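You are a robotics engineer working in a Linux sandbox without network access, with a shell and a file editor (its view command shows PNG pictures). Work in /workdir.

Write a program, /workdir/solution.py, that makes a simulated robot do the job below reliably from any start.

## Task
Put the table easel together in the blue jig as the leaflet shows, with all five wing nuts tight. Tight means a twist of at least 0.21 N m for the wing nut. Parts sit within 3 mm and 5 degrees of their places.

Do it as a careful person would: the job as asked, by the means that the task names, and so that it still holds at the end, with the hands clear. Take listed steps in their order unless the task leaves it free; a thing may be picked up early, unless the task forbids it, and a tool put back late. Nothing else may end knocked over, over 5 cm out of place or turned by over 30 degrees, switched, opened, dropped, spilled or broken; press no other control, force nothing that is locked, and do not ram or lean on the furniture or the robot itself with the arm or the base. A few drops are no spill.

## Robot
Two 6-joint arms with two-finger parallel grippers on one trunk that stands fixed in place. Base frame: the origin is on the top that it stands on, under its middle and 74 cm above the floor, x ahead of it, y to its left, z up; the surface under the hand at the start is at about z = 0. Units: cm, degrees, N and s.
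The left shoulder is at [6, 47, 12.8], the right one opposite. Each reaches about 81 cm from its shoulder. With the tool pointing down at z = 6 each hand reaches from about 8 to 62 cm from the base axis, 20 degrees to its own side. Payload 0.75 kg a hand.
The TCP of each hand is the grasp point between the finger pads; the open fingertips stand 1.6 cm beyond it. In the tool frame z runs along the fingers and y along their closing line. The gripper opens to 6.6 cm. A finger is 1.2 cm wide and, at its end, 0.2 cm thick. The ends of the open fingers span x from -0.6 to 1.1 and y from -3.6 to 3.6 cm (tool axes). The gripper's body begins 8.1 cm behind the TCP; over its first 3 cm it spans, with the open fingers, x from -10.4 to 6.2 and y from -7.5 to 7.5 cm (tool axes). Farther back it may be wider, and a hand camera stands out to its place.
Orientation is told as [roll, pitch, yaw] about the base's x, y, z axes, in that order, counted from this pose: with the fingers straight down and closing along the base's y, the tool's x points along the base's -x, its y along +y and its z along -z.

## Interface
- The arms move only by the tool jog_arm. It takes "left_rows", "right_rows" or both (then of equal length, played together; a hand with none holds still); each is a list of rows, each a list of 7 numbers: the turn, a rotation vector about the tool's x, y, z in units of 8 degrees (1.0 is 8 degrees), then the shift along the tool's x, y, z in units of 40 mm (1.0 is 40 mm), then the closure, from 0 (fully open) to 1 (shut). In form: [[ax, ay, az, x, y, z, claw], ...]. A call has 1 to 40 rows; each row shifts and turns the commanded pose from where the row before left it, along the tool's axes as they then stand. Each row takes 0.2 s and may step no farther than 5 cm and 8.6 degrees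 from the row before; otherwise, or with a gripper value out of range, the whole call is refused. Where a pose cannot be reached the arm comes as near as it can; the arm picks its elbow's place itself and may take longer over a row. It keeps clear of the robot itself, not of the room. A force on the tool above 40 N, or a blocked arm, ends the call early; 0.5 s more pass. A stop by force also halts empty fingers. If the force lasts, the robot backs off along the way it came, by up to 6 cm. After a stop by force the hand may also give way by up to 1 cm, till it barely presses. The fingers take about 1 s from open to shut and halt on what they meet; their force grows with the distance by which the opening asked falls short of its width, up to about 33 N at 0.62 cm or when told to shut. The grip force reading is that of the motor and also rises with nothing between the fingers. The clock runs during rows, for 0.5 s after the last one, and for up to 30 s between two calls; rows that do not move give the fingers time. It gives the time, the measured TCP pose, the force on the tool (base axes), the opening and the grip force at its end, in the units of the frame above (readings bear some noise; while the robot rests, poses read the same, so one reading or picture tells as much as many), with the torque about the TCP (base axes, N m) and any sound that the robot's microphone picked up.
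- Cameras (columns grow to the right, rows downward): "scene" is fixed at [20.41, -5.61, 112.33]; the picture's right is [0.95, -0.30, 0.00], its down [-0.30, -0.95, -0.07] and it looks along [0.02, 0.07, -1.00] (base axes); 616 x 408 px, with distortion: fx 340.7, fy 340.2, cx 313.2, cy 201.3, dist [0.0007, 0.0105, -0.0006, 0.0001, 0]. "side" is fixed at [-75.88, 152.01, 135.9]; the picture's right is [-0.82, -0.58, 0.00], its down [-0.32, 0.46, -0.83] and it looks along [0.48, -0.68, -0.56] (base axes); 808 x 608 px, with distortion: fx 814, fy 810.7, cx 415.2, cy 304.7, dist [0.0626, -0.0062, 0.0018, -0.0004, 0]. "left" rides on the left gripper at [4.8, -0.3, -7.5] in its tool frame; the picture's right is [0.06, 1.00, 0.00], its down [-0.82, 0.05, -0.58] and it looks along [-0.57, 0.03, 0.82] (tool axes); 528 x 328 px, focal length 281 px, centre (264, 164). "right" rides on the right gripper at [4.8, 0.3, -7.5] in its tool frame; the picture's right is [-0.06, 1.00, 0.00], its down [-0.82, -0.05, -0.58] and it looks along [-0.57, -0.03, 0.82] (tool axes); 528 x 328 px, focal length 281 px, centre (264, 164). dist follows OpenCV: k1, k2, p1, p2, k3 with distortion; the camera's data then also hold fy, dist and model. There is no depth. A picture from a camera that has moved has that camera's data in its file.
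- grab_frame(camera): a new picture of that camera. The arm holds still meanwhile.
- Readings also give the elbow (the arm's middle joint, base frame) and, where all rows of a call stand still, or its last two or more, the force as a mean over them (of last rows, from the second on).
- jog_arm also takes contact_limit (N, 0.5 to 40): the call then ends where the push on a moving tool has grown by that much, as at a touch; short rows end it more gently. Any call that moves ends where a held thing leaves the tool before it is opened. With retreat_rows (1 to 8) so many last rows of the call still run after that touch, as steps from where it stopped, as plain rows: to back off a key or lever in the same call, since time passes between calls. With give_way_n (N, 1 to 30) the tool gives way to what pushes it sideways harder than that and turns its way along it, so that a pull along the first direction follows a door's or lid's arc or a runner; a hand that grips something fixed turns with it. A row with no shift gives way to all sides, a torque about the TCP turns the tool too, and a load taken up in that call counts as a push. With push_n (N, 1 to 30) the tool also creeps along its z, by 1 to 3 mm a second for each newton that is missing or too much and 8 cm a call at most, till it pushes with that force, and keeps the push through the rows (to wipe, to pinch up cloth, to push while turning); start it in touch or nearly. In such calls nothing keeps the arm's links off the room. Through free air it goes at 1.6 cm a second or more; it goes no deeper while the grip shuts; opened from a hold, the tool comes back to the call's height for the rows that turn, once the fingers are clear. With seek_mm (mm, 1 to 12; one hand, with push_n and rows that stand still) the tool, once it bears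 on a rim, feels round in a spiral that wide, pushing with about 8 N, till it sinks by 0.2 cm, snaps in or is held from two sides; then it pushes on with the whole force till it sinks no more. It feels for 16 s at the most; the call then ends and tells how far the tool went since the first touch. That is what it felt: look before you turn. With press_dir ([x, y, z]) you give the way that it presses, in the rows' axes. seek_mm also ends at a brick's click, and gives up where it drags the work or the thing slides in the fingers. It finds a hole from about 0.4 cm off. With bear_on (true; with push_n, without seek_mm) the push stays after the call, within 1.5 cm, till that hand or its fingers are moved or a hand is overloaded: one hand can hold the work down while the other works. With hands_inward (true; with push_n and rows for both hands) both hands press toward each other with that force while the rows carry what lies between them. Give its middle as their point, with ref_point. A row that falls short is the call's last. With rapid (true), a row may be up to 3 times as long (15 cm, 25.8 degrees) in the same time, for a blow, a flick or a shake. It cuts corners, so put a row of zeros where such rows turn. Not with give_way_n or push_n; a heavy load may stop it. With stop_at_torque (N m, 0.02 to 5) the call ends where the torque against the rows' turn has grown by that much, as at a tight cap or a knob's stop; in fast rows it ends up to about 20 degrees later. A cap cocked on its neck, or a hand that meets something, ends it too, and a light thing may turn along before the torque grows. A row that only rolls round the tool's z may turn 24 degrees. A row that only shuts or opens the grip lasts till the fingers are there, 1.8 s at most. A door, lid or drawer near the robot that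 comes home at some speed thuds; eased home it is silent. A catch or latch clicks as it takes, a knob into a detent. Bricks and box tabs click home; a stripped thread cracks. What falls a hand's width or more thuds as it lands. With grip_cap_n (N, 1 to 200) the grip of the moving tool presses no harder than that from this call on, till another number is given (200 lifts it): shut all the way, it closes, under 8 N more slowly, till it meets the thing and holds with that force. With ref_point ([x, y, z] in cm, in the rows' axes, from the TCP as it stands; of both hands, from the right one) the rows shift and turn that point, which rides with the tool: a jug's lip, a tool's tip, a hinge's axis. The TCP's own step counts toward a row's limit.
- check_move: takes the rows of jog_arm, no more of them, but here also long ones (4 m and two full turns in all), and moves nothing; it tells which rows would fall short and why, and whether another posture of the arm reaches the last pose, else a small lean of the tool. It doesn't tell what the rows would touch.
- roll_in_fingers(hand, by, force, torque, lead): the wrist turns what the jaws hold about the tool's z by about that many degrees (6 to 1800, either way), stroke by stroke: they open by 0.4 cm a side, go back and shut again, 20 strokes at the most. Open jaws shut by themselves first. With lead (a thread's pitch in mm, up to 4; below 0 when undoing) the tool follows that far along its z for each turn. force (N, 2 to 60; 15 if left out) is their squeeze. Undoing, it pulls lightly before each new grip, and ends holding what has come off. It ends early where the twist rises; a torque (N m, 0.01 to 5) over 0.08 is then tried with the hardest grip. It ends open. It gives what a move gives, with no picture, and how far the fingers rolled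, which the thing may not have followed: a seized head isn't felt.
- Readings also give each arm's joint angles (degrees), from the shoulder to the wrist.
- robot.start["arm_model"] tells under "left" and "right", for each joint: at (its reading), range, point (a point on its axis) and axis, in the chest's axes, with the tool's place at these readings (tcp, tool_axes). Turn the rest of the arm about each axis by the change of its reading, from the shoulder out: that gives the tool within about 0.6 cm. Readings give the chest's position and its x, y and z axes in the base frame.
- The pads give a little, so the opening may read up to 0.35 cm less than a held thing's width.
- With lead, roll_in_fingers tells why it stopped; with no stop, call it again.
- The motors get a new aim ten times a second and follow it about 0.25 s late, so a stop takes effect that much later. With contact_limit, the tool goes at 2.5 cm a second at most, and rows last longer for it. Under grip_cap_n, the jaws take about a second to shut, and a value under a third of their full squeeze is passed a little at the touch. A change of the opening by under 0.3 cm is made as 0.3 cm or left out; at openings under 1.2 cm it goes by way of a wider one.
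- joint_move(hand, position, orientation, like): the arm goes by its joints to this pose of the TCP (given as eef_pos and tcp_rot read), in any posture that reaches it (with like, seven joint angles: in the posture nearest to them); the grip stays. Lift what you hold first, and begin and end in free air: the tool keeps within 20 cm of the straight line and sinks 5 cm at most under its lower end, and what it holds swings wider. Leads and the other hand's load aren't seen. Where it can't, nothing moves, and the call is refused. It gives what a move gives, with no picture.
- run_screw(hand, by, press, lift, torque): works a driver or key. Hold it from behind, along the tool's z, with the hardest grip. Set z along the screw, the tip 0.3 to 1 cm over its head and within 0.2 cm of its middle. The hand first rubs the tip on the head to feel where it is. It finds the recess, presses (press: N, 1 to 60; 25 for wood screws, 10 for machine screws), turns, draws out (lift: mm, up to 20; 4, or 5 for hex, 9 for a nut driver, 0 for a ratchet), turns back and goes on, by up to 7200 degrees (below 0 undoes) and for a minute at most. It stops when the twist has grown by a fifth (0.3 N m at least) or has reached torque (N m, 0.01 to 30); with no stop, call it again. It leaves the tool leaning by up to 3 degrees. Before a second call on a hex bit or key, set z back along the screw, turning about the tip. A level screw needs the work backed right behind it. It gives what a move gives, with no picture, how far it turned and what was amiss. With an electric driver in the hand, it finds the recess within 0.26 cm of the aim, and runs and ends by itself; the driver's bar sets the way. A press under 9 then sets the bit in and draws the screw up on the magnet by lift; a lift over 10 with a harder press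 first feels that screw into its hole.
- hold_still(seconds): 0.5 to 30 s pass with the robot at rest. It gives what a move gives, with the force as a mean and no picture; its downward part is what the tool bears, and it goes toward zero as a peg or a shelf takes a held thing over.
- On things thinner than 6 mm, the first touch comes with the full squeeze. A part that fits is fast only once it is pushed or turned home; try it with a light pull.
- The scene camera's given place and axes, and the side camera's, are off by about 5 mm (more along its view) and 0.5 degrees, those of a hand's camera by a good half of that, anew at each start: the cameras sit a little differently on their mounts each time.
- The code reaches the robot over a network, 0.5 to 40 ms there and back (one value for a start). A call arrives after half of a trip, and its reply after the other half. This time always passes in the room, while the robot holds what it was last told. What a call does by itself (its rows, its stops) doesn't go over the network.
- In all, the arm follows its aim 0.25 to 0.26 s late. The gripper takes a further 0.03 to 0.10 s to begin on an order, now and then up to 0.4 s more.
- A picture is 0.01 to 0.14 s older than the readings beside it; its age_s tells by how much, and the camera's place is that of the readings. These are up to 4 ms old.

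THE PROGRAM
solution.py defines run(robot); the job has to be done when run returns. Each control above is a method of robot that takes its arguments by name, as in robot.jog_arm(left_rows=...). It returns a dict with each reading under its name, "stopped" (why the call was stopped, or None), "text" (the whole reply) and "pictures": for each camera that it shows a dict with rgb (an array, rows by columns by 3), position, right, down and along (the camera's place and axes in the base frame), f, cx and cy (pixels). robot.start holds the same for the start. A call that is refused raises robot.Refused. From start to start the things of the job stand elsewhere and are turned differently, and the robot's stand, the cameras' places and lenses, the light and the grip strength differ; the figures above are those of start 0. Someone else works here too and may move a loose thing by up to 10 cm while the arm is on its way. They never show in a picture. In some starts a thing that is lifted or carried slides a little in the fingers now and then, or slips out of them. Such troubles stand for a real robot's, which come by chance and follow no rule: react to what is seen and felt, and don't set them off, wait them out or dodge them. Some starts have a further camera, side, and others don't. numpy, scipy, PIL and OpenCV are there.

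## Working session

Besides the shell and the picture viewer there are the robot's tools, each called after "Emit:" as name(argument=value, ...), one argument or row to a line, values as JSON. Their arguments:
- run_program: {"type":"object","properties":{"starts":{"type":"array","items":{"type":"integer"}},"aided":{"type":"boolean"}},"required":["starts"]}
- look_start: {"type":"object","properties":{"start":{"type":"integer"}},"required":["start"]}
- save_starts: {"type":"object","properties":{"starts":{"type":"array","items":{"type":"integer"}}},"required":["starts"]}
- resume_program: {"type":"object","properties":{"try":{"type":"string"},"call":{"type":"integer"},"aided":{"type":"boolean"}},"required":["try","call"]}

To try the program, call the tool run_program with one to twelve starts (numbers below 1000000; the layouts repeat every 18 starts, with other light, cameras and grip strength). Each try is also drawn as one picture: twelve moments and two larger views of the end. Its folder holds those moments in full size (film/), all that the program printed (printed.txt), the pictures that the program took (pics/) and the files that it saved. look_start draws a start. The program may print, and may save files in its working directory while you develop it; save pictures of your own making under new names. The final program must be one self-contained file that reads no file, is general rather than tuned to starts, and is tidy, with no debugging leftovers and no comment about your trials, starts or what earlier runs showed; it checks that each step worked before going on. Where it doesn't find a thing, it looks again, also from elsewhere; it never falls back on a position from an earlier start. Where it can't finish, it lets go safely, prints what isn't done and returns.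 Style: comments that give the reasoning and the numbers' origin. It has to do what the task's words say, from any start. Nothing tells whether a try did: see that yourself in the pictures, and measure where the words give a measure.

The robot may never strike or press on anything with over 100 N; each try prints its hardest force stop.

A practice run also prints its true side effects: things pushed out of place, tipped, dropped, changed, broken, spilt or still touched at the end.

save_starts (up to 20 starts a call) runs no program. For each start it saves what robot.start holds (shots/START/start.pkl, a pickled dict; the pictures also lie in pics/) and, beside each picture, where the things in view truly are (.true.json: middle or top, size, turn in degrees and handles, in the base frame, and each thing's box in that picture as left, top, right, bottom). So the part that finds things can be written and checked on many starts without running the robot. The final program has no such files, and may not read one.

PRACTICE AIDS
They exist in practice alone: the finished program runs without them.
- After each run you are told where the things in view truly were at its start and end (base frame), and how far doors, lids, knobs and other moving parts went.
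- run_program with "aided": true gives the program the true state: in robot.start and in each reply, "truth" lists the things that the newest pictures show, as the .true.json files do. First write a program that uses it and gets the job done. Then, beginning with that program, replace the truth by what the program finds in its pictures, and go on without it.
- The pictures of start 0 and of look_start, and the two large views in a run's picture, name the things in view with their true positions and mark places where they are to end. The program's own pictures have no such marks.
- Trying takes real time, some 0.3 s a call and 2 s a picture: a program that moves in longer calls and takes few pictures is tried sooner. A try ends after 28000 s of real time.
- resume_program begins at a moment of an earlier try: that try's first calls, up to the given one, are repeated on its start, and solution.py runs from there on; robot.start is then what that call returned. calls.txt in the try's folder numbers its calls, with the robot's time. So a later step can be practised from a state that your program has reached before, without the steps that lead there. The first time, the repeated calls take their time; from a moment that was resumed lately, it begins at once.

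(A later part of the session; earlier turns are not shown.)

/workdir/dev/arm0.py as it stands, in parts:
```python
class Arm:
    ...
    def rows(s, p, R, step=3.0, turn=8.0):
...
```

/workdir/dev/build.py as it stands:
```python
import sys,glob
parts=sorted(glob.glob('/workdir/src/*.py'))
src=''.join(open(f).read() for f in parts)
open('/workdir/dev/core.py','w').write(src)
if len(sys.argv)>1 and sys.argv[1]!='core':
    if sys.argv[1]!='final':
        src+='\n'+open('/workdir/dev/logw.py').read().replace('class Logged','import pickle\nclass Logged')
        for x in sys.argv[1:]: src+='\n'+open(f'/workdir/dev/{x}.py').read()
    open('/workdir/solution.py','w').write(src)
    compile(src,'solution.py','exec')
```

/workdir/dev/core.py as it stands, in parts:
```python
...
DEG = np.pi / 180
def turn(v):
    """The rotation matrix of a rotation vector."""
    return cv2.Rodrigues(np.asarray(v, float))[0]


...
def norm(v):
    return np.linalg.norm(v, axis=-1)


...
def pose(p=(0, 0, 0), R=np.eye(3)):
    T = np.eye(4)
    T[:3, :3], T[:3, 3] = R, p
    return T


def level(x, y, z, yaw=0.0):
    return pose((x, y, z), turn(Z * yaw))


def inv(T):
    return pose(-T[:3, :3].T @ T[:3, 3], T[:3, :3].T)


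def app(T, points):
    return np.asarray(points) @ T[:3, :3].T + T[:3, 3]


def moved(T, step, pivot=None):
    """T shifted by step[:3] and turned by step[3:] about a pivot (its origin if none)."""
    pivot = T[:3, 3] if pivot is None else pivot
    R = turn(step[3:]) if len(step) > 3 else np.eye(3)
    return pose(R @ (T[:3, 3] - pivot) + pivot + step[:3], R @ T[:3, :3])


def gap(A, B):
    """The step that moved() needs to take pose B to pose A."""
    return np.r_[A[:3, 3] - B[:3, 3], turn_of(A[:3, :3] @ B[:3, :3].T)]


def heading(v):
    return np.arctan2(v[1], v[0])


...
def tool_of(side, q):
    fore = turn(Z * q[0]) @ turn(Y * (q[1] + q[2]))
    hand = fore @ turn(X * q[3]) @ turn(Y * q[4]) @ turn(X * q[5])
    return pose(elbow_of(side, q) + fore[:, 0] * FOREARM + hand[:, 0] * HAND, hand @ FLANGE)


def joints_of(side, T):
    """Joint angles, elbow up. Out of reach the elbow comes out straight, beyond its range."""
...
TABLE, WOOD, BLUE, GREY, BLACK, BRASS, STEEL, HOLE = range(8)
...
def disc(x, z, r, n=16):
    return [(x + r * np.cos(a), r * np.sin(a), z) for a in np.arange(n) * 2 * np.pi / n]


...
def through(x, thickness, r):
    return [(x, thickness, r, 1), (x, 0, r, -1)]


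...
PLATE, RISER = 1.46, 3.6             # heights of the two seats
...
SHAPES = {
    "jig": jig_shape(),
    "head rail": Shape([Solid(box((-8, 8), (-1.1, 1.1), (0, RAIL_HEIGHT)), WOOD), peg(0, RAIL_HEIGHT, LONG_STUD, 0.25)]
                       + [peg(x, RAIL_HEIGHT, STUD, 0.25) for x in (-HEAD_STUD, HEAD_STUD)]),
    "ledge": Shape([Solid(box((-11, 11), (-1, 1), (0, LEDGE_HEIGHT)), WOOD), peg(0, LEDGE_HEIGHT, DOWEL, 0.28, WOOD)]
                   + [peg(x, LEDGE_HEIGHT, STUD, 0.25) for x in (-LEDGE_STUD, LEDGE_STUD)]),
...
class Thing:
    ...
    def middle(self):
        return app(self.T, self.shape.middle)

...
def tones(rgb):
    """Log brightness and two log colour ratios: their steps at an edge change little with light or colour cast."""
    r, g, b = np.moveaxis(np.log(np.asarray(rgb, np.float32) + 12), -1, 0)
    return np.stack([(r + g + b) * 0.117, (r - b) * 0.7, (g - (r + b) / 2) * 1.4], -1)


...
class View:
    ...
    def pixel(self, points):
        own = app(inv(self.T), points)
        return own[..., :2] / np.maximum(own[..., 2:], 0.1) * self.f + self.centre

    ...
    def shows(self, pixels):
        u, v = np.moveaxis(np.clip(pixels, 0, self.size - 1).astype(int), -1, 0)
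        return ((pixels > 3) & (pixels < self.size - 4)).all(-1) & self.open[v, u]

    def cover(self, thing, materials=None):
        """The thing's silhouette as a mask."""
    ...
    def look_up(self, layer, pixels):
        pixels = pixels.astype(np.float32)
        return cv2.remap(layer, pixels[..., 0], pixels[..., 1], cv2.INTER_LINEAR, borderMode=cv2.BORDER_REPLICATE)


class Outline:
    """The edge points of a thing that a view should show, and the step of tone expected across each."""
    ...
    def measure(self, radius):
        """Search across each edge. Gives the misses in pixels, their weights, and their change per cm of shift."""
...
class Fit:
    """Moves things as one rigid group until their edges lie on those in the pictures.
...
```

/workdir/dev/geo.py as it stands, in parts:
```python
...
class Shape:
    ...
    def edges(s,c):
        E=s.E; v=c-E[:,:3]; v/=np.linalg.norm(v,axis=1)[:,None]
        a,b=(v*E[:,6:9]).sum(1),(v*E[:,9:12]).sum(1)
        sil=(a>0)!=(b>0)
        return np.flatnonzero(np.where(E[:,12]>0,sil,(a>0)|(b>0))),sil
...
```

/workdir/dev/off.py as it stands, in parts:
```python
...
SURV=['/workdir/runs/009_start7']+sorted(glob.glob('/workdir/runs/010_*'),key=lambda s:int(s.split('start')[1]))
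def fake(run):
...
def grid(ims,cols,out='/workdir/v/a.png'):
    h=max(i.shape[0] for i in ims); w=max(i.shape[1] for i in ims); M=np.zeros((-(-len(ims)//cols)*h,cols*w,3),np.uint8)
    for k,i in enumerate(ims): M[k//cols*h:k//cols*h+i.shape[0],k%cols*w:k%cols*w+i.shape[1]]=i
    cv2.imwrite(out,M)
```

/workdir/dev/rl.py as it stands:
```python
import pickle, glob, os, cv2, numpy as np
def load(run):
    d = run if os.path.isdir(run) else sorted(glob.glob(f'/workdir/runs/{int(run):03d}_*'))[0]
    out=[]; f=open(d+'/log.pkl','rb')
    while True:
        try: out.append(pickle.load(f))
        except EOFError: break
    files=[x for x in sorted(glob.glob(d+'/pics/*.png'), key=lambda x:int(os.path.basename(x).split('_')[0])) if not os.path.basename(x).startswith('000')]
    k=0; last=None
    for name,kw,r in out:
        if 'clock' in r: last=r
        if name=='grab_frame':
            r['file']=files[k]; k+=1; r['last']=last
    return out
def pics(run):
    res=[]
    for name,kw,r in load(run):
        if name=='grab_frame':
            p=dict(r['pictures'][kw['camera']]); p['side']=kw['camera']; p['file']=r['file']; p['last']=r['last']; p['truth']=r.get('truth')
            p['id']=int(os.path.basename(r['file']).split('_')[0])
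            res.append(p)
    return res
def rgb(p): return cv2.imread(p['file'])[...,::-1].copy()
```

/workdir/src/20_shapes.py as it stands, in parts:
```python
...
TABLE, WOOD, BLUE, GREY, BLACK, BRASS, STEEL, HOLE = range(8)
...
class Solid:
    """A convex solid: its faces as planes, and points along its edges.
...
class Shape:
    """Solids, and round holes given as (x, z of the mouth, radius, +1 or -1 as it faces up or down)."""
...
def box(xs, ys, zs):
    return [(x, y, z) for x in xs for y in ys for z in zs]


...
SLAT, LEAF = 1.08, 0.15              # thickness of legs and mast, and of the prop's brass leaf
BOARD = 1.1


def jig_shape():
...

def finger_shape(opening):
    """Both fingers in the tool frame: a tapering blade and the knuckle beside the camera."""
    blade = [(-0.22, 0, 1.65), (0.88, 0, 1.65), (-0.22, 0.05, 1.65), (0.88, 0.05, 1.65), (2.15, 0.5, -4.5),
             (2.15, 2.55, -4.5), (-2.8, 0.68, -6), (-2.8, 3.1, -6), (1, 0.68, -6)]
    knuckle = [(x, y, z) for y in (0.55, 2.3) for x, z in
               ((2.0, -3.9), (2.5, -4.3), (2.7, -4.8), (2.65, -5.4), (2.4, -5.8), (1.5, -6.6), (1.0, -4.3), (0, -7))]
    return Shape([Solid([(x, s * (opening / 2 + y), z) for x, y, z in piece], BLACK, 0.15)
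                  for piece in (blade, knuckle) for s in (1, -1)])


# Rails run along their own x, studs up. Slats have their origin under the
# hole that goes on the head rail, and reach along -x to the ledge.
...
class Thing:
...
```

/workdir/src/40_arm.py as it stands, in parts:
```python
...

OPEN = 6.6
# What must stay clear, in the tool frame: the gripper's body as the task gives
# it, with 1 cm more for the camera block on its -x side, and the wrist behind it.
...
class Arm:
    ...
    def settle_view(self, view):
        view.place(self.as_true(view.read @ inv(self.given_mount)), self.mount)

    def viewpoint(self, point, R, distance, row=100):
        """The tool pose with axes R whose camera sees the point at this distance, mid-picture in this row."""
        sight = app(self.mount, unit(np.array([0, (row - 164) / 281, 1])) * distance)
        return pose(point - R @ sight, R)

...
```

```bash
cd /workdir; python - <<'E'
f='src/20_shapes.py'; s=open(f).read()
a=s.index('def finger_shape'); b=s.index('# Rails run along')
s=s[:a]+'''TIP, TIP_X = 1.67, 0.33              # a fingertip's edge lies this far along the tool's z; its middle, along x
FINGERTIP = box((TIP_X - 0.48, TIP_X + 0.48), (0.01, 0.25), (TIP,))


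def paired(pieces, opening):
    return [Solid([(x, s * (opening / 2 + y), z) for x, y, z in piece], BLACK, 0.15) for piece in pieces for s in (1, -1)]


def finger_shape(opening):
    """Both fingers in the tool frame, as far as they hide the picture: a tapering blade and a round knuckle."""
    blade = FINGERTIP + box((2.04,), (0.6, 3.0), (-4.5,)) + box((-2.95, 1.0), (0.78, 3.6), (-6,))
    knuckle = [(x, y, z) for y in (0.65, 2.6) for x, z in
               ((1.9, -3.9), (2.4, -4.3), (2.6, -4.8), (2.6, -5.4), (2.3, -5.8), (1.5, -6.6), (1.0, -4.3), (0, -7))]
    return Shape(paired((blade, knuckle), opening))


def blade_outline():
    """The straight part of the open fingers' outline, which shows where the camera sits on the hand."""
    solids = paired([FINGERTIP + box((-1.95, 1.79), (0.51, 2.44), (-3.27,))], OPEN)
    for solid in solids:
        solid.edges = solid.edges[solid.edges[:, 2] > -2.2]
        solid.edges[:, 12] = 1
    return Shape(solids)


'''+s[b:]
s=s.replace('BOARD = 1.1\n','BOARD = 1.1\nOPEN = 6.6\n')
open(f,'w').write(s)
f='src/40_arm.py'; s=open(f).read(); s=s.replace('OPEN = 6.6\n','');
s=s.replace('''    def viewpoint(''','''    def calibrate_mount(self, views):
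        """Find the camera's true place on the hand from the fingers' outline, which all pictures share."""
        fingers = Thing("fingers", np.eye(4), blade_outline())
        for view in views:
            view.T, view.open = self.given_mount, np.ones_like(view.open)
        fit = Fit([(view, fingers) for view in views], [], (0.2, 0.2, 0.2, 0.1, 0.1, 0.1), (24, 20, 14, 10, 6, 4, 3, 2))
        self.mount = inv(fingers.T) @ self.given_mount
        for view in views:
            self.settle_view(view)
        return fit.score

    def viewpoint(''')
open(f,'w').write(s)
E
python dev/build.py core; cd dev; cat > t6.py <<'E'
from off import *
_,M=pickle.load(open('fing.pkl','rb')); k=0; ims=[]
for run in SURV+['/workdir/runs/006_start11']:
    A,V,_=fake(run)
    for s in A:
        out=[]
        for n in (1,7):
            sc=A[s].calibrate_mount([v for v in V[s][:n] if v.opening>6.5]); P=np.array([[0.3,0,1.67],[1,0,6],[-10,0,1.5]])
            out+=[round(sc,2),(app(A[s].mount@inv(M[k]),P)-P).ravel()[[0,1,2,3,4,6,7,8]]*10]
        print(*out); k+=1
for v in V['right'][2:4]+V['left'][2:4]:
    A['right' if v in V['right'] else 'left'].settle_view(v)
    im=(255*(v.rgb[...,::-1]/255.)**.55).astype(np.uint8); c,_=cv2.findContours(v.cover(Thing('f',v.tool,finger_shape(v.opening))),cv2.RETR_LIST,cv2.CHAIN_APPROX_NONE); im=im.copy(); cv2.drawContours(im,c,-1,(0,0,255)); ims.append(im)
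grid(ims,2)
E
python t6.py
```

```text
0.97 [ 0.04 -0.11 -0.12 -0.05 -0.28  0.04 -0.03 -0.33] 0.98 [ 0.07 -0.04 -0.14  0.02 -0.14  0.07 -0.06 -0.27]
1.0 [ 0.11 -0.03 -0.08  0.17 -0.13  0.11 -0.01  0.05] 0.98 [ 0.1   0.01 -0.06  0.15 -0.06  0.1  -0.08  0.04]
1.0 [-0.   -0.1  -0.07 -0.11 -0.18  0.   -0.02 -0.32] 0.99 [ 0.04 -0.04 -0.14 -0.03 -0.07  0.05 -0.02 -0.31]
1.0 [ 0.1  -0.   -0.02  0.22 -0.    0.1   0.1   0.25] 0.99 [ 0.11  0.01 -0.1   0.19  0.01  0.11  0.03  0.09]
0.98 [ 0.03 -0.   -0.07 -0.05  0.01  0.03 -0.14 -0.27] 0.99 [ 0.03 -0.    0.02 -0.02  0.    0.04 -0.02 -0.11]
0.99 [ 0.1  -0.05 -0.18  0.1  -0.07  0.1   0.13 -0.17] 0.99 [ 0.06 -0.01 -0.08  0.07 -0.01  0.06  0.02 -0.08]
0.94 [ 0.06  0.1   0.14  0.22  0.19  0.06 -0.27  0.52] 0.96 [ 0.06  0.04  0.14  0.18  0.06  0.05 -0.06  0.43]
1.0 [-0.07 -0.05  0.35 -0.06 -0.04 -0.07  0.22  0.37] 0.99 [-0.   -0.02  0.11  0.    0.01 -0.    0.09  0.13]
1.0 [ 0.14 -0.05 -0.12  0.2  -0.11  0.14 -0.13  0.02] 0.99 [ 0.1  -0.01 -0.09  0.14 -0.04  0.1  -0.07  0.01]
0.94 [-0.03 -0.12 -0.1  -0.07 -0.34 -0.03  0.11 -0.2 ] 0.99 [ 0.04 -0.03 -0.09  0.01 -0.15  0.04 -0.08 -0.16]
0.86 [ 0.06 -0.26  0.02  0.15 -0.61  0.06 -0.13  0.23] 0.96 [ 0.1  -0.05  0.02  0.16 -0.28  0.1  -0.19  0.16]
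0.98 [ 0.01 -0.01  0.28  0.12 -0.07  0.   -0.04  0.55] 0.99 [ 0.06 -0.    0.05  0.14 -0.06  0.06 -0.06  0.24]
0.93 [ 0.02  0.03  0.02  0.05 -0.01  0.02 -0.17  0.11] 0.97 [ 0.05  0.01  0.05  0.09 -0.03  0.05 -0.08  0.14]
0.97 [-0.13  0.05  0.42 -0.21  0.18 -0.13  0.11  0.23] 0.98 [-0.03  0.    0.04 -0.1   0.09 -0.03  0.1  -0.12]
1.0 [ 0.04 -0.15  0.04  0.01 -0.24  0.04  0.15 -0.02] 0.99 [ 0.06 -0.05 -0.05  0.04 -0.04  0.06  0.06 -0.1 ]
0.98 [ 0.04 -0.02 -0.05 -0.05 -0.03  0.04  0.08 -0.27] 0.99 [ 0.04  0.01 -0.08 -0.02  0.01  0.05  0.02 -0.24]
0.99 [ 0.01  0.01  0.06  0.03 -0.1   0.01 -0.2   0.11] 0.98 [ 0.02  0.01  0.05  0.04 -0.07  0.02 -0.13  0.1 ]
1.0 [-0.08  0.07  0.29 -0.11 -0.06 -0.07 -0.26  0.2 ] 0.99 [-0.03  0.02  0.11 -0.06 -0.12 -0.03 -0.22  0.04]
0.98 [-0.31  0.05  0.55 -0.43 -0.05 -0.3  -0.19  0.24] 0.98 [-0.31  0.05  0.55 -0.43 -0.05 -0.3  -0.19  0.24]
0.97 [-0.14  0.03  0.3  -0.13  0.02 -0.14 -0.03  0.34] 0.97 [-0.14  0.03  0.3  -0.13  0.02 -0.14 -0.03  0.34]
```

```bash
cd /workdir; python - <<'E'
f='src/40_arm.py'; s=open(f).read()
s=s.replace('''    def viewpoint(''','''    def calibrate_joints(self, sightings, jig, jig_is_known):
        """Find the joints' zero errors that make all sightings of the jig agree, and the jig's place if it is new.

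        A sighting is a view, the jig's pose fitted in it, and that fit's information."""
        terms = []
        for view, seen, information in sightings:
            lever = np.eye(6)
            lever[:3, 3:] = np.cross(view.T[:3, 3] - app(seen, jig.shape.middle), np.eye(3))
            # Constant zero errors leave about 0.7 mm and 0.15 degrees of a camera's pose unexplained.
            spread = lever @ np.linalg.inv(information) @ lever.T + np.diag([0.07] * 3 + [0.15 * DEG] * 3) ** 2
            terms.append((joints_of(self.side, view.read @ inv(self.given_mount)), inv(seen) @ view.T,
                          np.linalg.cholesky(np.linalg.inv(spread)).T))
        scale = np.r_[np.array([1, 1, 1, 2.5, 2.5, 2.5]) * DEG, [0.3] * 3, np.array([5, 5, 0.3]) * (not jig_is_known)]
        flat = level(*jig.T[:2, 3], 0, heading(jig.T[:3, 0]))

        def unpack(x):
            offsets, shift, (dx, dy, yaw) = np.split(x * scale, (6, 9))
            return offsets, shift, moved(flat, np.array([dx, dy, 0, 0, 0, yaw]))

        def misfit(x):
            offsets, shift, T = unpack(x)
            return np.concatenate([x] + [weight @ gap(T @ camera, pose(shift) @ tool_of(self.side, q + offsets) @ self.mount)
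                                         for q, camera, weight in terms])

        solution = least_squares(misfit, np.zeros(12), loss="soft_l1", f_scale=2)
        self.offsets, self.shift, jig.T = unpack(solution.x)
        return np.sqrt(np.mean(solution.fun[12:] ** 2))

    def viewpoint(''')
open(f,'w').write(s)
E
cat > src/35_find.py <<'E'

# ------------------------------------------------------------------ finding things

class Plan:
    """A top view of part of the table: a grid whose rows go along x and whose columns go along y."""

    def __init__(self, low, high, cell):
        self.low, self.cell = np.array(low, float), cell
        self.grid = np.stack(np.meshgrid(*(np.arange(a, b, cell) for a, b in zip(low, high)), indexing="ij"), -1)

    def gather(self, view, layer, z):
        """A picture's layer laid out on the plane at height z; NaN where the picture does not show it."""
        pixels = view.pixel(np.dstack([self.grid, np.full(self.grid.shape[:2], z)]))
        return np.where(view.shows(pixels), view.look_up(layer, pixels), np.nan)

    def oblongs(self, evidence, length, width, rim, yaws, count):
        """The best places (score, x, y, yaw) for an oblong that has evidence (0 to 1) inside and none in its rim."""
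        signed = np.nan_to_num(2 * evidence - 1).astype(np.float32)
        reach = int((np.hypot(length, width) / 2 + 1.5 * rim) / self.cell)
        dx, dy = np.mgrid[-reach:reach + 1, -reach:reach + 1] * self.cell
        scores = []
        for yaw in yaws:
            along, across = abs(dx * np.cos(yaw) + dy * np.sin(yaw)), abs(dy * np.cos(yaw) - dx * np.sin(yaw))
            out = np.maximum(along - length / 2, across - width / 2)
            inner, outer = (out < 0) & (out > -rim), (out > 0) & (out < rim)
            kernel = (inner / inner.sum() - outer / outer.sum()) / 2
            scores.append(cv2.filter2D(signed, -1, kernel.astype(np.float32), borderType=cv2.BORDER_CONSTANT))
        best, which = np.max(scores, 0), np.argmax(scores, 0)
        places = []
        for _ in range(count):
            cell = np.unravel_index(best.argmax(), best.shape)
            yaw = yaws[which[cell]]
            places.append((best[cell], *self.grid[cell], yaw))
            along, across = np.moveaxis(abs((self.grid - self.grid[cell]) @ turn(Z * yaw)[:2, :2]), -1, 0)
            best[(along < length / 2) & (across < width * 0.75)] = -1
        return places


def ramp(value, low, high):
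    return np.clip((value - low) / (high - low), 0, 1)


def find_jig(view):
    """The jig, as the blue plate with the wooden riser, in a view that may still be some degrees off."""
    plan = Plan((0, -35), (62, 28), 0.4)
    blue = plan.gather(view, ramp(-view.tones[..., 1], -0.03, 0.08), PLATE)
    (_, x, y, yaw), = plan.oblongs(blue, 30, 27, 2.5, np.arange(-44, 45, 2) * DEG, 1)
    return Thing("jig", level(x, y, 0, yaw))

E
python dev/build.py core; cd dev; cat > t7.py <<'E'
from off import *
out={}
for run in SURV:
    A,V,truth=fake(run); jig=None; t0=time.time()
    for s in ('right','left'):
        a=A[s]; vs=[v for v in V[s][:7] if v.opening>6.5]; a.calibrate_mount(vs[:1]); S=[]; sc=[]; known=jig is not None
        for k,v in enumerate(vs):
            a.settle_view(v)
            seen=find_jig(v) if k==0 else Thing('jig',jig.T)
            if k==0: f=Fit([(v,seen)],[],(2,2,2,4,4,4),(20,16,12,10,8,6,4,3,2,2))
            else: f=Fit([(v,seen)],[],(1,1,1,2,2,2),(14,10,8,6,4,3,2,2))
            sc.append((f.score,f.count)); 
            if jig is None: jig=Thing('jig',seen.T)
            if f.score>.5: 
                import copy; S.append((copy.copy(v),seen.T,f.information)); rms=a.calibrate_joints(S,jig,known)
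        a.calibrate_mount(vs); rms=a.calibrate_joints(S,jig,known)
        print(run[-8:],s[0],' '.join(f'{x:.2f}/{n}' for x,n in sc),'off',a.offsets/DEG,a.shift,f'rms {rms:.2f}',jig.T[:2,3],round(heading(jig.T[:,0])/DEG,2))
    out[run]=({s:(A[s].offsets,A[s].shift,A[s].mount) for s in A},jig.T)
print(time.time()-t0)
pickle.dump(out,open('cal.pkl','wb'))
E
python t7.py
```

```text
9_start7 r 0.93/374 0.98/162 0.86/266 0.92/262 0.77/257 0.89/146 off [ 0.04 -0.12  0.14  2.11  1.98 -1.44] [ 0.   -0.   -0.05] rms 0.86 [34.24 -6.02] 0.78
9_start7 l 0.99/412 0.91/180 0.95/216 0.92/221 0.86/250 0.91/177 off [ 0.4  -0.22 -0.03 -0.25 -1.61 -1.48] [-2.24  0.39 -0.16] rms 0.59 [34.24 -6.02] 0.78
_start18 r 0.96/358 0.96/180 0.85/253 0.91/268 0.78/251 0.96/186 off [ 0.02 -0.43  0.06 -0.06 -1.9   2.01] [ 0.    0.   -0.24] rms 0.79 [31.14 -1.65] -0.23
_start18 l 0.99/347 0.98/177 0.95/247 0.97/206 0.90/257 0.85/240 off [ 0.19  0.41 -0.87 -0.94 -0.12  2.77] [ 0.35  0.09 -0.15] rms 0.54 [31.14 -1.65] -0.23
_start40 r 0.95/405 0.97/175 0.86/267 0.90/259 0.81/259 0.95/173 off [ 0.07 -0.33 -0.1   0.31  0.63 -0.83] [-0.   -0.   -0.13] rms 1.00 [35.18 -1.6 ] -0.05
_start40 l 0.97/386 0.97/173 0.86/266 0.92/216 0.87/260 0.81/207 off [-0.57  0.12 -0.35  1.65  1.48 -1.81] [ 0.13 -0.05 -0.12] rms 0.74 [35.18 -1.6 ] -0.05
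_start60 r 0.94/353 0.95/185 0.83/278 0.88/273 0.80/251 0.96/178 off [ 0.05 -0.83  0.32  2.5  -2.11  2.67] [-0.   0.  -0.2] rms 1.03 [30.48 -1.19] 0.39
_start60 l 0.98/313 0.95/169 0.96/223 0.97/195 0.87/254 0.82/244 off [-0.3  -0.17  0.28  2.11  0.33 -0.01] [0.03 0.05 0.  ] rms 0.66 [30.48 -1.19] 0.39
_start81 r 0.97/275 0.96/188 0.82/290 0.90/256 0.78/244 0.93/175 off [-0.01 -0.15 -0.33  5.08 -0.64 -0.71] [-0.   -0.   -0.14] rms 0.59 [24.59 -5.74] 1.92
_start81 l 0.96/347 0.97/160 0.95/212 0.90/213 0.89/236 0.93/245 off [ 1.72 -0.8   0.28 -1.97  1.21 -2.42] [-1.5   0.48 -0.17] rms 0.88 [24.59 -5.74] 1.92
start104 r 0.98/286 0.96/188 0.91/287 0.92/263 0.86/255 0.97/200 off [ 0.01 -0.49  0.02  3.24 -2.5  -1.47] [ 0.    0.   -0.21] rms 0.57 [25.61 -6.07] 0.92
start104 l 0.96/349 1.00/152 0.94/210 0.91/214 0.88/244 0.84/231 off [ 1.4  -0.35 -0.39 -2.44  2.28 -3.4 ] [ 0.08  0.63 -0.21] rms 0.79 [25.61 -6.07] 0.92
start123 r 0.93/390 0.90/187 0.83/281 0.90/269 0.83/248 0.93/190 off [-0.   -0.15  0.21  0.8  -3.05 -0.08] [ 0.    0.   -0.06] rms 0.80 [36.23 -1.37] 0.15
start123 l 0.95/390 0.98/163 0.90/221 0.88/232 0.89/262 0.83/219 off [ 0.74  0.5  -0.51 -0.75  3.79  2.11] [ 1.5   0.1  -0.09] rms 0.73 [36.23 -1.37] 0.15
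start143 r 0.95/401 1.00/170 0.86/261 0.84/250 0.77/260 0.92/171 off [ 0.02 -0.33  0.25  0.87  1.24  0.68] [-0.   -0.   -0.06] rms 0.93 [34.77 -1.41] 0.03
start143 l 0.99/376 0.92/180 0.92/260 0.91/220 0.86/260 0.86/225 off [-0.59 -0.13  0.02  1.12 -0.18  1.53] [-0.62  0.11 -0.12] rms 0.76 [34.77 -1.41] 0.03
start146 r 0.97/372 0.97/181 0.92/294 0.88/262 0.89/262 0.96/186 off [ 0.02 -0.34  0.12  0.94  1.13  0.86] [ 0.    0.   -0.07] rms 0.85 [34.84 -6.52] 0.23
start146 l 0.97/412 0.95/176 0.91/192 0.91/211 0.86/249 0.82/213 off [-0.37 -0.03  0.08  0.79 -1.32  2.68] [-0.91  0.1  -0.2 ] rms 0.65 [34.84 -6.52] 0.23
1.5721251964569092
```

```bash
cd /workdir; python - <<'E'
f='src/40_arm.py'; s=open(f).read()
s=s.replace('''        scale = np.r_[np.array([1, 1, 1, 2.5, 2.5, 2.5]) * DEG, [0.3] * 3, np.array([5, 5, 0.3]) * (not jig_is_known)]
''','''        # The first arm sets the frame; the second one's foot may stand a centimetre or two off in it.
        scale = np.r_[np.array([1, 1, 1, 2.5, 2.5, 2.5]) * DEG,
                      (1.5, 1.5, 0.3, 0, 0, 0) if jig_is_known else (0, 0, 0.3, 5, 5, 0.3)]
''')
open(f,'w').write(s)
E
python dev/build.py core; cd dev; python t7.py >/dev/null; cat >> off.py <<'E'
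NAME={'picture ledge':'ledge','head rail':'head rail','easel leg':'leg','easel mast':'mast','hinged prop':'prop','thick washer':'washer','wing nut':'nut','rail board':'rail board','leg board':'leg board','easel jig':'jig'}
def true_things(truth,jigT):
    j=[t for t in truth if t['name']=='easel jig'][0]; C=jigT@inv(level(*j['centre'][:2],0,(j['yaw']+90)*DEG)); out=[]
    for t in truth:
        k=NAME.get(t['name'])
        if not k: continue
        yaw=(t['yaw']+(0 if k in('ledge','head rail','nut','washer') else 90))*DEG; R=turn(Z*yaw)
        if k=='nut' or t['tilt']>60: R=R@turn(X*t['tilt']*DEG)
        m=SHAPES[k].middle.copy()
        if k=='prop': m=np.array([-1.02,0,.4])
        if k=='rail board': m[2]=.95
        th=Thing(k,C@pose(np.array(t['centre'])-R@m,R)); th.tilt=t['tilt']; out.append(th)
    return out
def calibrated(run):
    A,V,truth=fake(run); cal,J=pickle.load(open('/workdir/dev/cal.pkl','rb'))[run]
    for s in A:
        A[s].offsets,A[s].shift,A[s].mount=cal[s]
        for v in V[s]: A[s].settle_view(v)
    return A,V,true_things(truth,J),Thing('jig',J)
E
cat > t8.py <<'E'
from off import *
ims=[]
for run in SURV:
    A,V,W,jig=calibrated(run)
    for s in ('right','left'):
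        st={k:[] for k in ('wood','brass','board','table','blue')}
        for v in V[s][7:]:
            er=lambda m,k=3: (cv2.erode(m,np.ones((k,k)))>0)&v.open
            parts=[t for t in W if 'board' not in t.kind and t.kind!='jig']
            al=cv2.dilate(sum(v.cover(t) for t in parts),np.ones((15,15)))>0
            b=sum(v.cover(t) for t in W if 'board' in t.kind); j=v.cover(jig)
            tb=v.cover(Thing('x',jig.T,Shape([Solid(box((-17,14),(-45,45),(-.1,0)),0)])))
            st['wood'].append(v.tones[er(sum(v.cover(t,[WOOD]) for t in parts),5)]); st['brass'].append(v.tones[er(sum(v.cover(t,[BRASS]) for t in parts))])
            st['board'].append(v.tones[er(b,9)&~al]); st['table'].append(v.tones[er(tb)&~al&(cv2.dilate(b+j,np.ones((15,15)))==0)])
        print(run[-8:],s[0],' | '.join(k+' L'+str(np.percentile(np.vstack(x)[:,0],[10,90]).round(2))+' W'+str(np.percentile(np.vstack(x)[:,1],[3,50,97]).round(2)) for k,x in st.items() if x))
    v=V['right'][9]; ims.append(v.rgb[::-1,::-1,::-1][100:]); v=V['left'][9]; ims.append(v.rgb[::-1,::-1,::-1][100:])
grid([cv2.resize(i,None,fx=.85,fy=.85,interpolation=cv2.INTER_AREA) for i in ims[2:]],4)
E
python t8.py
```

```text
9_start7 r wood L[1.71 1.85] W[0.19 0.35 0.49] | brass L[1.4  1.73] W[0.22 0.66 0.97] | board L[1.6  1.68] W[0.02 0.03 0.04] | table L[1.64 1.74] W[0.03 0.04 0.06]
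9_start7 l wood L[1.68 1.8 ] W[0.3  0.43 0.53] | brass L[1.5  1.74] W[0.42 0.82 1.02] | board L[1.55 1.64] W[0.11 0.13 0.15] | table L[1.65 1.72] W[0.12 0.13 0.15]
_start18 r wood L[1.58 1.89] W[0.09 0.33 0.46] | brass L[1.43 1.64] W[0.08 0.64 0.9 ] | board L[1.61 1.7 ] W[0.03 0.05 0.07] | table L[1.65 1.83] W[0.03 0.06 0.1 ]
_start18 l wood L[1.83 1.9 ] W[0.19 0.27 0.43] | brass L[1.55 1.74] W[0.28 0.81 0.96] | board L[1.62 1.76] W[0.03 0.05 0.09] | table L[1.71 1.84] W[0.02 0.03 0.08]
_start40 r wood L[1.28 1.79] W[0.12 0.34 0.52] | brass L[1.27 1.51] W[0.08 0.63 0.95] | board L[1.56 1.63] W[0.02 0.04 0.06] | table L[1.62 1.71] W[0.02 0.04 0.09]
_start40 l wood L[1.77 1.89] W[0.21 0.31 0.44] | brass L[1.62 1.92] W[0.07 0.62 0.9 ] | board L[1.63 1.74] W[0.06 0.09 0.12] | table L[1.75 1.84] W[0.06 0.08 0.1 ]
_start60 r wood L[1.36 1.85] W[0.16 0.33 0.54] | brass L[1.35 1.78] W[0.16 0.62 0.99] | board L[1.59 1.68] W[0.02 0.04 0.06] | table L[1.62 1.75] W[0.03 0.05 0.13]
_start60 l wood L[1.81 1.9 ] W[0.14 0.22 0.38] | brass L[1.53 1.72] W[0.12 0.72 0.93] | board L[1.59 1.76] W[0.01 0.03 0.07] | table L[1.67 1.81] W[-0.    0.01  0.05]
_start81 r wood L[1.49 1.86] W[0.17 0.32 0.42] | brass L[1.4  1.76] W[0.19 0.68 0.98] | board L[1.58 1.7 ] W[0.   0.01 0.04] | table L[1.45 1.78] W[0.02 0.04 0.08]
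_start81 l wood L[1.71 1.86] W[0.26 0.39 0.51] | brass L[1.54 1.75] W[0.14 0.82 1.01] | board L[1.58 1.73] W[0.08 0.1  0.14] | table L[1.7  1.81] W[0.08 0.1  0.12]
start104 r wood L[1.36 1.84] W[0.21 0.38 0.61] | brass L[1.36 1.74] W[0.23 0.72 1.03] | board L[1.54 1.63] W[0.05 0.06 0.1 ] | table L[1.45 1.77] W[0.06 0.09 0.12]
start104 l wood L[1.75 1.84] W[0.27 0.36 0.45] | brass L[1.47 1.83] W[0.3  0.72 1.  ] | board L[1.56 1.65] W[0.06 0.09 0.12] | table L[1.7  1.76] W[0.07 0.08 0.1 ]
start123 r wood L[1.44 1.83] W[0.14 0.39 0.53] | brass L[1.37 1.72] W[0.19 0.72 0.95] | board L[1.55 1.63] W[0.04 0.06 0.08] | table L[1.61 1.75] W[0.05 0.07 0.12]
start123 l wood L[1.8  1.85] W[0.25 0.32 0.44] | brass L[1.56 1.84] W[0.33 0.67 0.96] | board L[1.55 1.7 ] W[0.05 0.08 0.12] | table L[1.64 1.76] W[0.06 0.07 0.09]
start143 r wood L[1.39 1.86] W[0.19 0.35 0.59] | brass L[1.49 1.9 ] W[0.1  0.39 0.91] | board L[1.59 1.68] W[0.05 0.05 0.08] | table L[1.65 1.77] W[0.06 0.07 0.08]
start143 l wood L[1.66 1.84] W[0.25 0.37 0.5 ] | brass L[1.62 1.93] W[0.1  0.61 0.89] | board L[1.6  1.69] W[0.09 0.1  0.11] | table L[1.71 1.76] W[0.09 0.1  0.12]
start146 r wood L[1.35 1.8 ] W[0.18 0.46 0.65] | brass L[1.33 1.74] W[0.14 0.69 1.09] | board L[1.52 1.6 ] W[0.11 0.12 0.15] | table L[1.64 1.71] W[0.12 0.14 0.16]
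start146 l wood L[1.76 1.83] W[0.28 0.35 0.46] | brass L[1.53 1.81] W[0.32 0.7  0.93] | board L[1.51 1.66] W[0.04 0.06 0.08] | table L[1.64 1.73] W[0.04 0.05 0.08]
```

View /workdir/v/a.png

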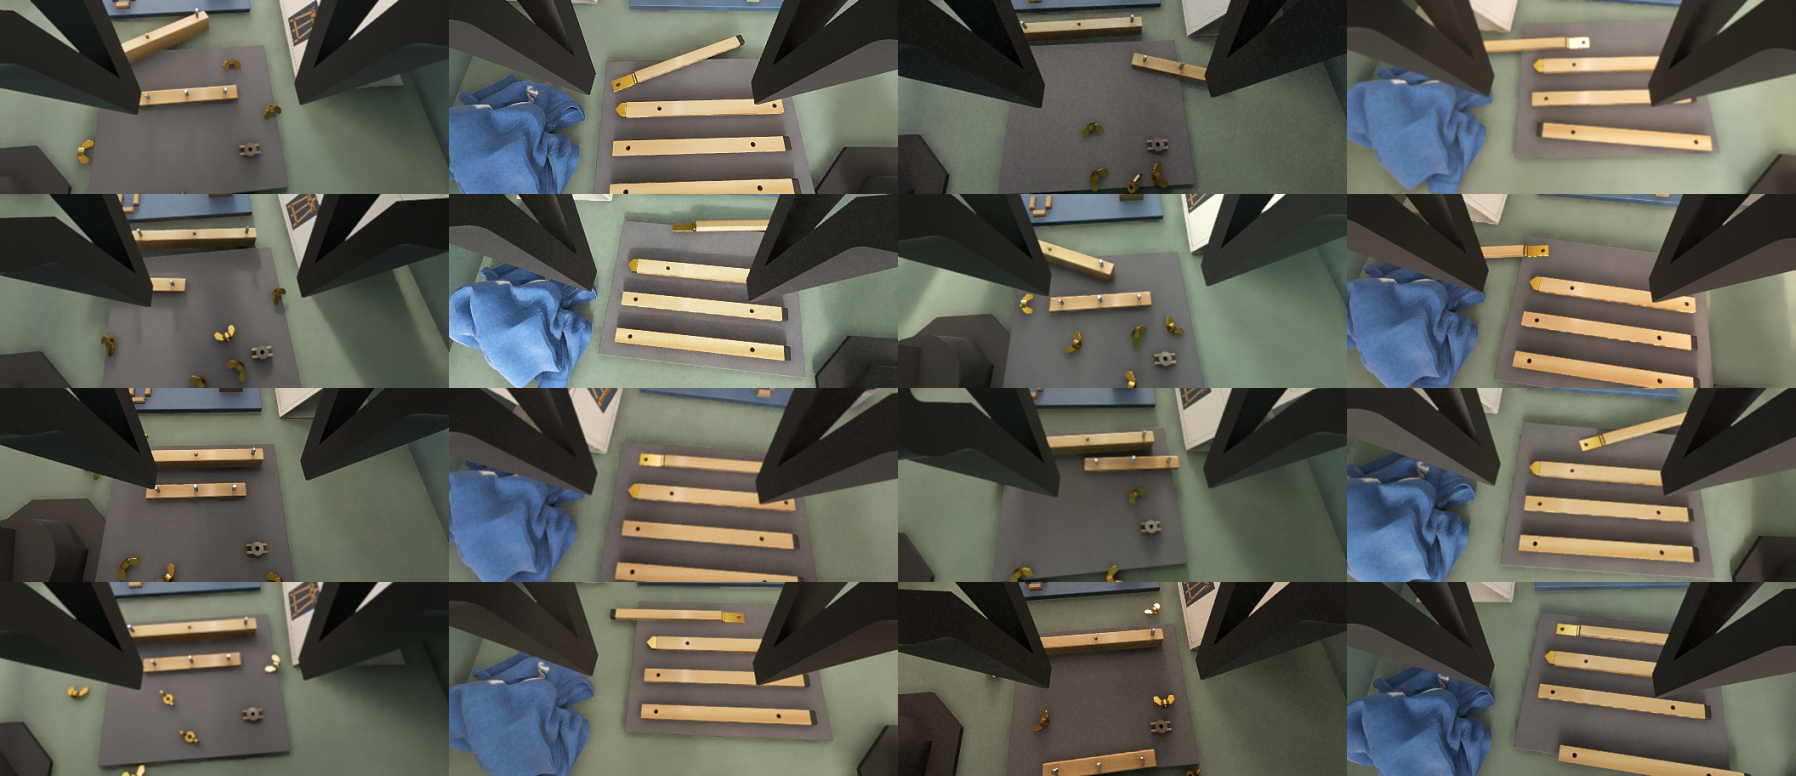

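```bash
cd /workdir/dev; cat >> off.py <<'E'
def crop(view,point,things,world=None,half=2.4,size=240,text='',dots=True):
    c=view.pixel(point); h=view.f*half/app(inv(view.T),point)[2]; s=size/2/h
    im=cv2.warpAffine(view.rgb[...,::-1],np.array([[-s,0,size/2+s*c[0]],[0,-s,size/2+s*c[1]]]),(size,size),flags=cv2.INTER_CUBIC)
    for t in things if dots else []:
        o=Outline(view,t,world if world is not None else things)
        if not len(o.points): continue
        miss,w,_,P=o.measure(3)
        for u,m,ww,pl in zip(size/2-(view.pixel(P)-c)*s,miss,w,o.plain):
            cv2.circle(im,(int(round(u[0]*16)),int(round(u[1]*16))),16,(0,255,0) if abs(m)<1 and ww>.25 else (255,128,0) if pl else (0,0,255),-1,cv2.LINE_AA,4)
    cv2.putText(im,text,(3,12),0,.4,(0,255,255)); return im
def geofit(make,p,sets,rs,sig=0.3,doubt=(.3,.3,.3,10,10,10)):
    """sets: list of (thing, [views], world); each view gets its own small shift."""
    from scipy.spatial import cKDTree
    p=np.array(p,float); p0=p.copy()
    for r in rs:
        sh=make(p); key=lambda s:np.c_[s.edges[:,:3],0.2*(s.edges[:,6:9]+s.edges[:,9:12]),s.owner]; D=[]
        for e in np.eye(len(p)):
            s1=make(p+1e-4*e); d,i=cKDTree(key(s1)).query(key(sh)); dd=(s1.edges[i,:3]-sh.edges[:,:3])/1e-4; dd[d>1e-3]=0; D.append(dd)
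        D=np.array(D); H=np.eye(len(p))/sig**2; b=H@(p0-p); tot=[]
        for th,vs,W in sets:
            th.shape=sh; Fit([(v,th) for v in vs],W,doubt,(r,r)); n=len(p); N=n+6+3*len(vs); rows=[]
            for k,v in enumerate(vs):
                o=Outline(v,th,W)
                if not len(o.points): continue
                m,w,g,P=o.measure(r); J=np.zeros((len(m),N)); J[:,:n]=np.einsum('kij,ij->ik',D[:,o.index]@th.T[:3,:3].T,g); J[:,n:n+3]=g; J[:,n+3:n+6]=np.cross(P-th.middle,g); J[:,n+6+3*k:n+9+3*k]=-g; rows.append((J,m,w))
            J,m,w0=map(np.concatenate,zip(*rows)); Pr=np.diag(np.r_[np.full(n,1e4),1/(np.array(doubt)*[1,1,1,DEG,DEG,DEG])**2,np.full(3*len(vs),1/.04**2)]); d=np.zeros(N)
            for _ in range(4): w=w0/(1+((m-J@d)*4/r)**2); d=np.linalg.solve(Pr+(J.T*w)@J,(J.T*w)@m)
            Pr[:n,:n]=0; A=Pr+(J.T*w)@J; g=(J.T*w)@m; K=A[:n,n:]@np.linalg.inv(A[n:,n:]); H+=A[:n,:n]-K@A[n:,:n]; b+=g[:n]-K@g[n:]
            th.T=moved(th.T,d[n:n+6],th.middle)
            for k,v in enumerate(vs): v.T=moved(v.T,d[n+6+3*k:n+9+3*k])
            tot.append((abs(m-J@d)<.7)[w0>.2].mean())
        p+=np.linalg.solve(H,b); print(r,np.mean(tot).round(2),np.round(p,2))
    return p
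E
cat > t9.py <<'E'
from off import *
import copy
S=pickle.load(open('cams5.pkl','rb'))[3]; byid={c['id']:c for c in S}
A,V,truth=fake('/workdir/runs/004_start11'); vs=[v for v in V['right'] if v.id>=34]
for v in vs: v.T=byid[v.id]['T']
truth.append(dict(name='easel jig',centre=[30.5,-1.6,2.4],yaw=-90,tilt=0))
W=true_things(truth,level(30.5,-1.6,0)); nuts=[t for t in W if t.kind=='nut']; W=[t for t in W if t.kind!='nut']
def make(p):
    wing=p[:12].reshape(6,2); h,r,t,hole=p[12:]
    solids = [Solid(disc(0, 0, r, 20) + disc(0, h, r, 20), BRASS, 0.2)]
    solids += [Solid([(s * x, y, z) for x, z in wing for y in (-t, t)], BRASS, 0.2) for s in (1, -1)]
    return Shape(solids, through(0, h, hole))
sets=[]
for n in nuts:
    best=None
    for flip in (0,1):
        th=Thing('nut',moved(n.T,np.r_[0,0,0,0,0,np.pi*flip],n.middle))
        mine=[copy.copy(v) for v in vs if v.shows(v.pixel(n.middle)) and norm(v.T[:3,3]-n.middle)<23]
        f=Fit([(v,th) for v in mine],W,(.3,.3,.3,10,10,10),(6,6,4,4,3,3))
        print(flip,round(f.score,2),end='; ')
        if best is None or f.score>best[0]: best=(f.score,th,mine)
    sets.append((best[1],best[2],W))
p=geofit(make,[0.5,0.68,0.7,0.35,1.35,0.75,1.6,1.35,1.45,1.8,0.95,1.7,.7,.7,.15,.3],sets,(4,4,4,3,3,3,2,2,2,2))
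ims=[]
for th,mine,_ in sets:
    th.shape=make(p); print(np.degrees(np.arccos(th.T[2,2])).round(1),th.middle,app(th.T,th.shape.corners)[:,2].min().round(2))
    ims+=[crop(v,th.middle,[th],W,size=300) for v in mine[:2]]
wa=[t for t in W if t.kind=='washer'][0]
ims+=[crop(v,wa.middle,[],W,size=300,half=2.6) for v in sorted([v for v in vs if v.shows(v.pixel(wa.middle))],key=lambda v:norm(v.T[:3,3]-wa.middle))[:5]]
grid(ims,5)
E
python t9.py
```

```text
0 0.61; 1 0.61; 0 0.43; 1 0.15; 0 0.51; 1 0.17; 0 0.55; 1 0.15; 0 0.57; 1 0.21; 4 0.44 [0.49 0.77 0.7  0.2  1.39 0.7  1.61 1.29 1.44 1.75 0.92 1.7  0.67 0.68 0.14 0.24]
4 0.54 [0.46 0.79 0.71 0.12 1.42 0.7  1.61 1.25 1.45 1.75 0.92 1.72 0.67 0.67 0.13 0.21]
4 0.6 [0.44 0.8  0.72 0.09 1.46 0.72 1.61 1.23 1.45 1.75 0.92 1.73 0.67 0.67 0.12 0.2 ]
3 0.64 [0.44 0.8  0.73 0.08 1.47 0.73 1.61 1.22 1.46 1.75 0.92 1.74 0.66 0.67 0.11 0.19]
3 0.66 [0.44 0.8  0.73 0.08 1.49 0.75 1.61 1.22 1.47 1.75 0.92 1.74 0.66 0.67 0.11 0.19]
3 0.66 [0.43 0.8  0.73 0.08 1.5  0.76 1.61 1.21 1.47 1.75 0.92 1.75 0.66 0.66 0.11 0.19]
2 0.69 [0.44 0.79 0.73 0.08 1.5  0.76 1.61 1.21 1.48 1.75 0.92 1.75 0.66 0.66 0.11 0.19]
2 0.69 [0.43 0.79 0.73 0.08 1.5  0.77 1.61 1.21 1.48 1.75 0.92 1.75 0.66 0.66 0.11 0.19]
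2 0.69 [0.43 0.79 0.74 0.08 1.51 0.77 1.61 1.22 1.48 1.75 0.93 1.76 0.66 0.66 0.1  0.19]
2 0.69 [0.43 0.79 0.74 0.08 1.51 0.78 1.6  1.22 1.48 1.75 0.93 1.76 0.66 0.66 0.1  0.19]
4.0 [ 17.39 -35.74   1.  ] 0.08
116.7 [ 26.49 -37.61   1.55] 1.01
116.2 [ 33.14 -37.11   1.69] 1.18
119.4 [ 36.29 -42.06   1.65] 1.07
115.2 [ 40.28 -31.6    1.58] 1.08
```

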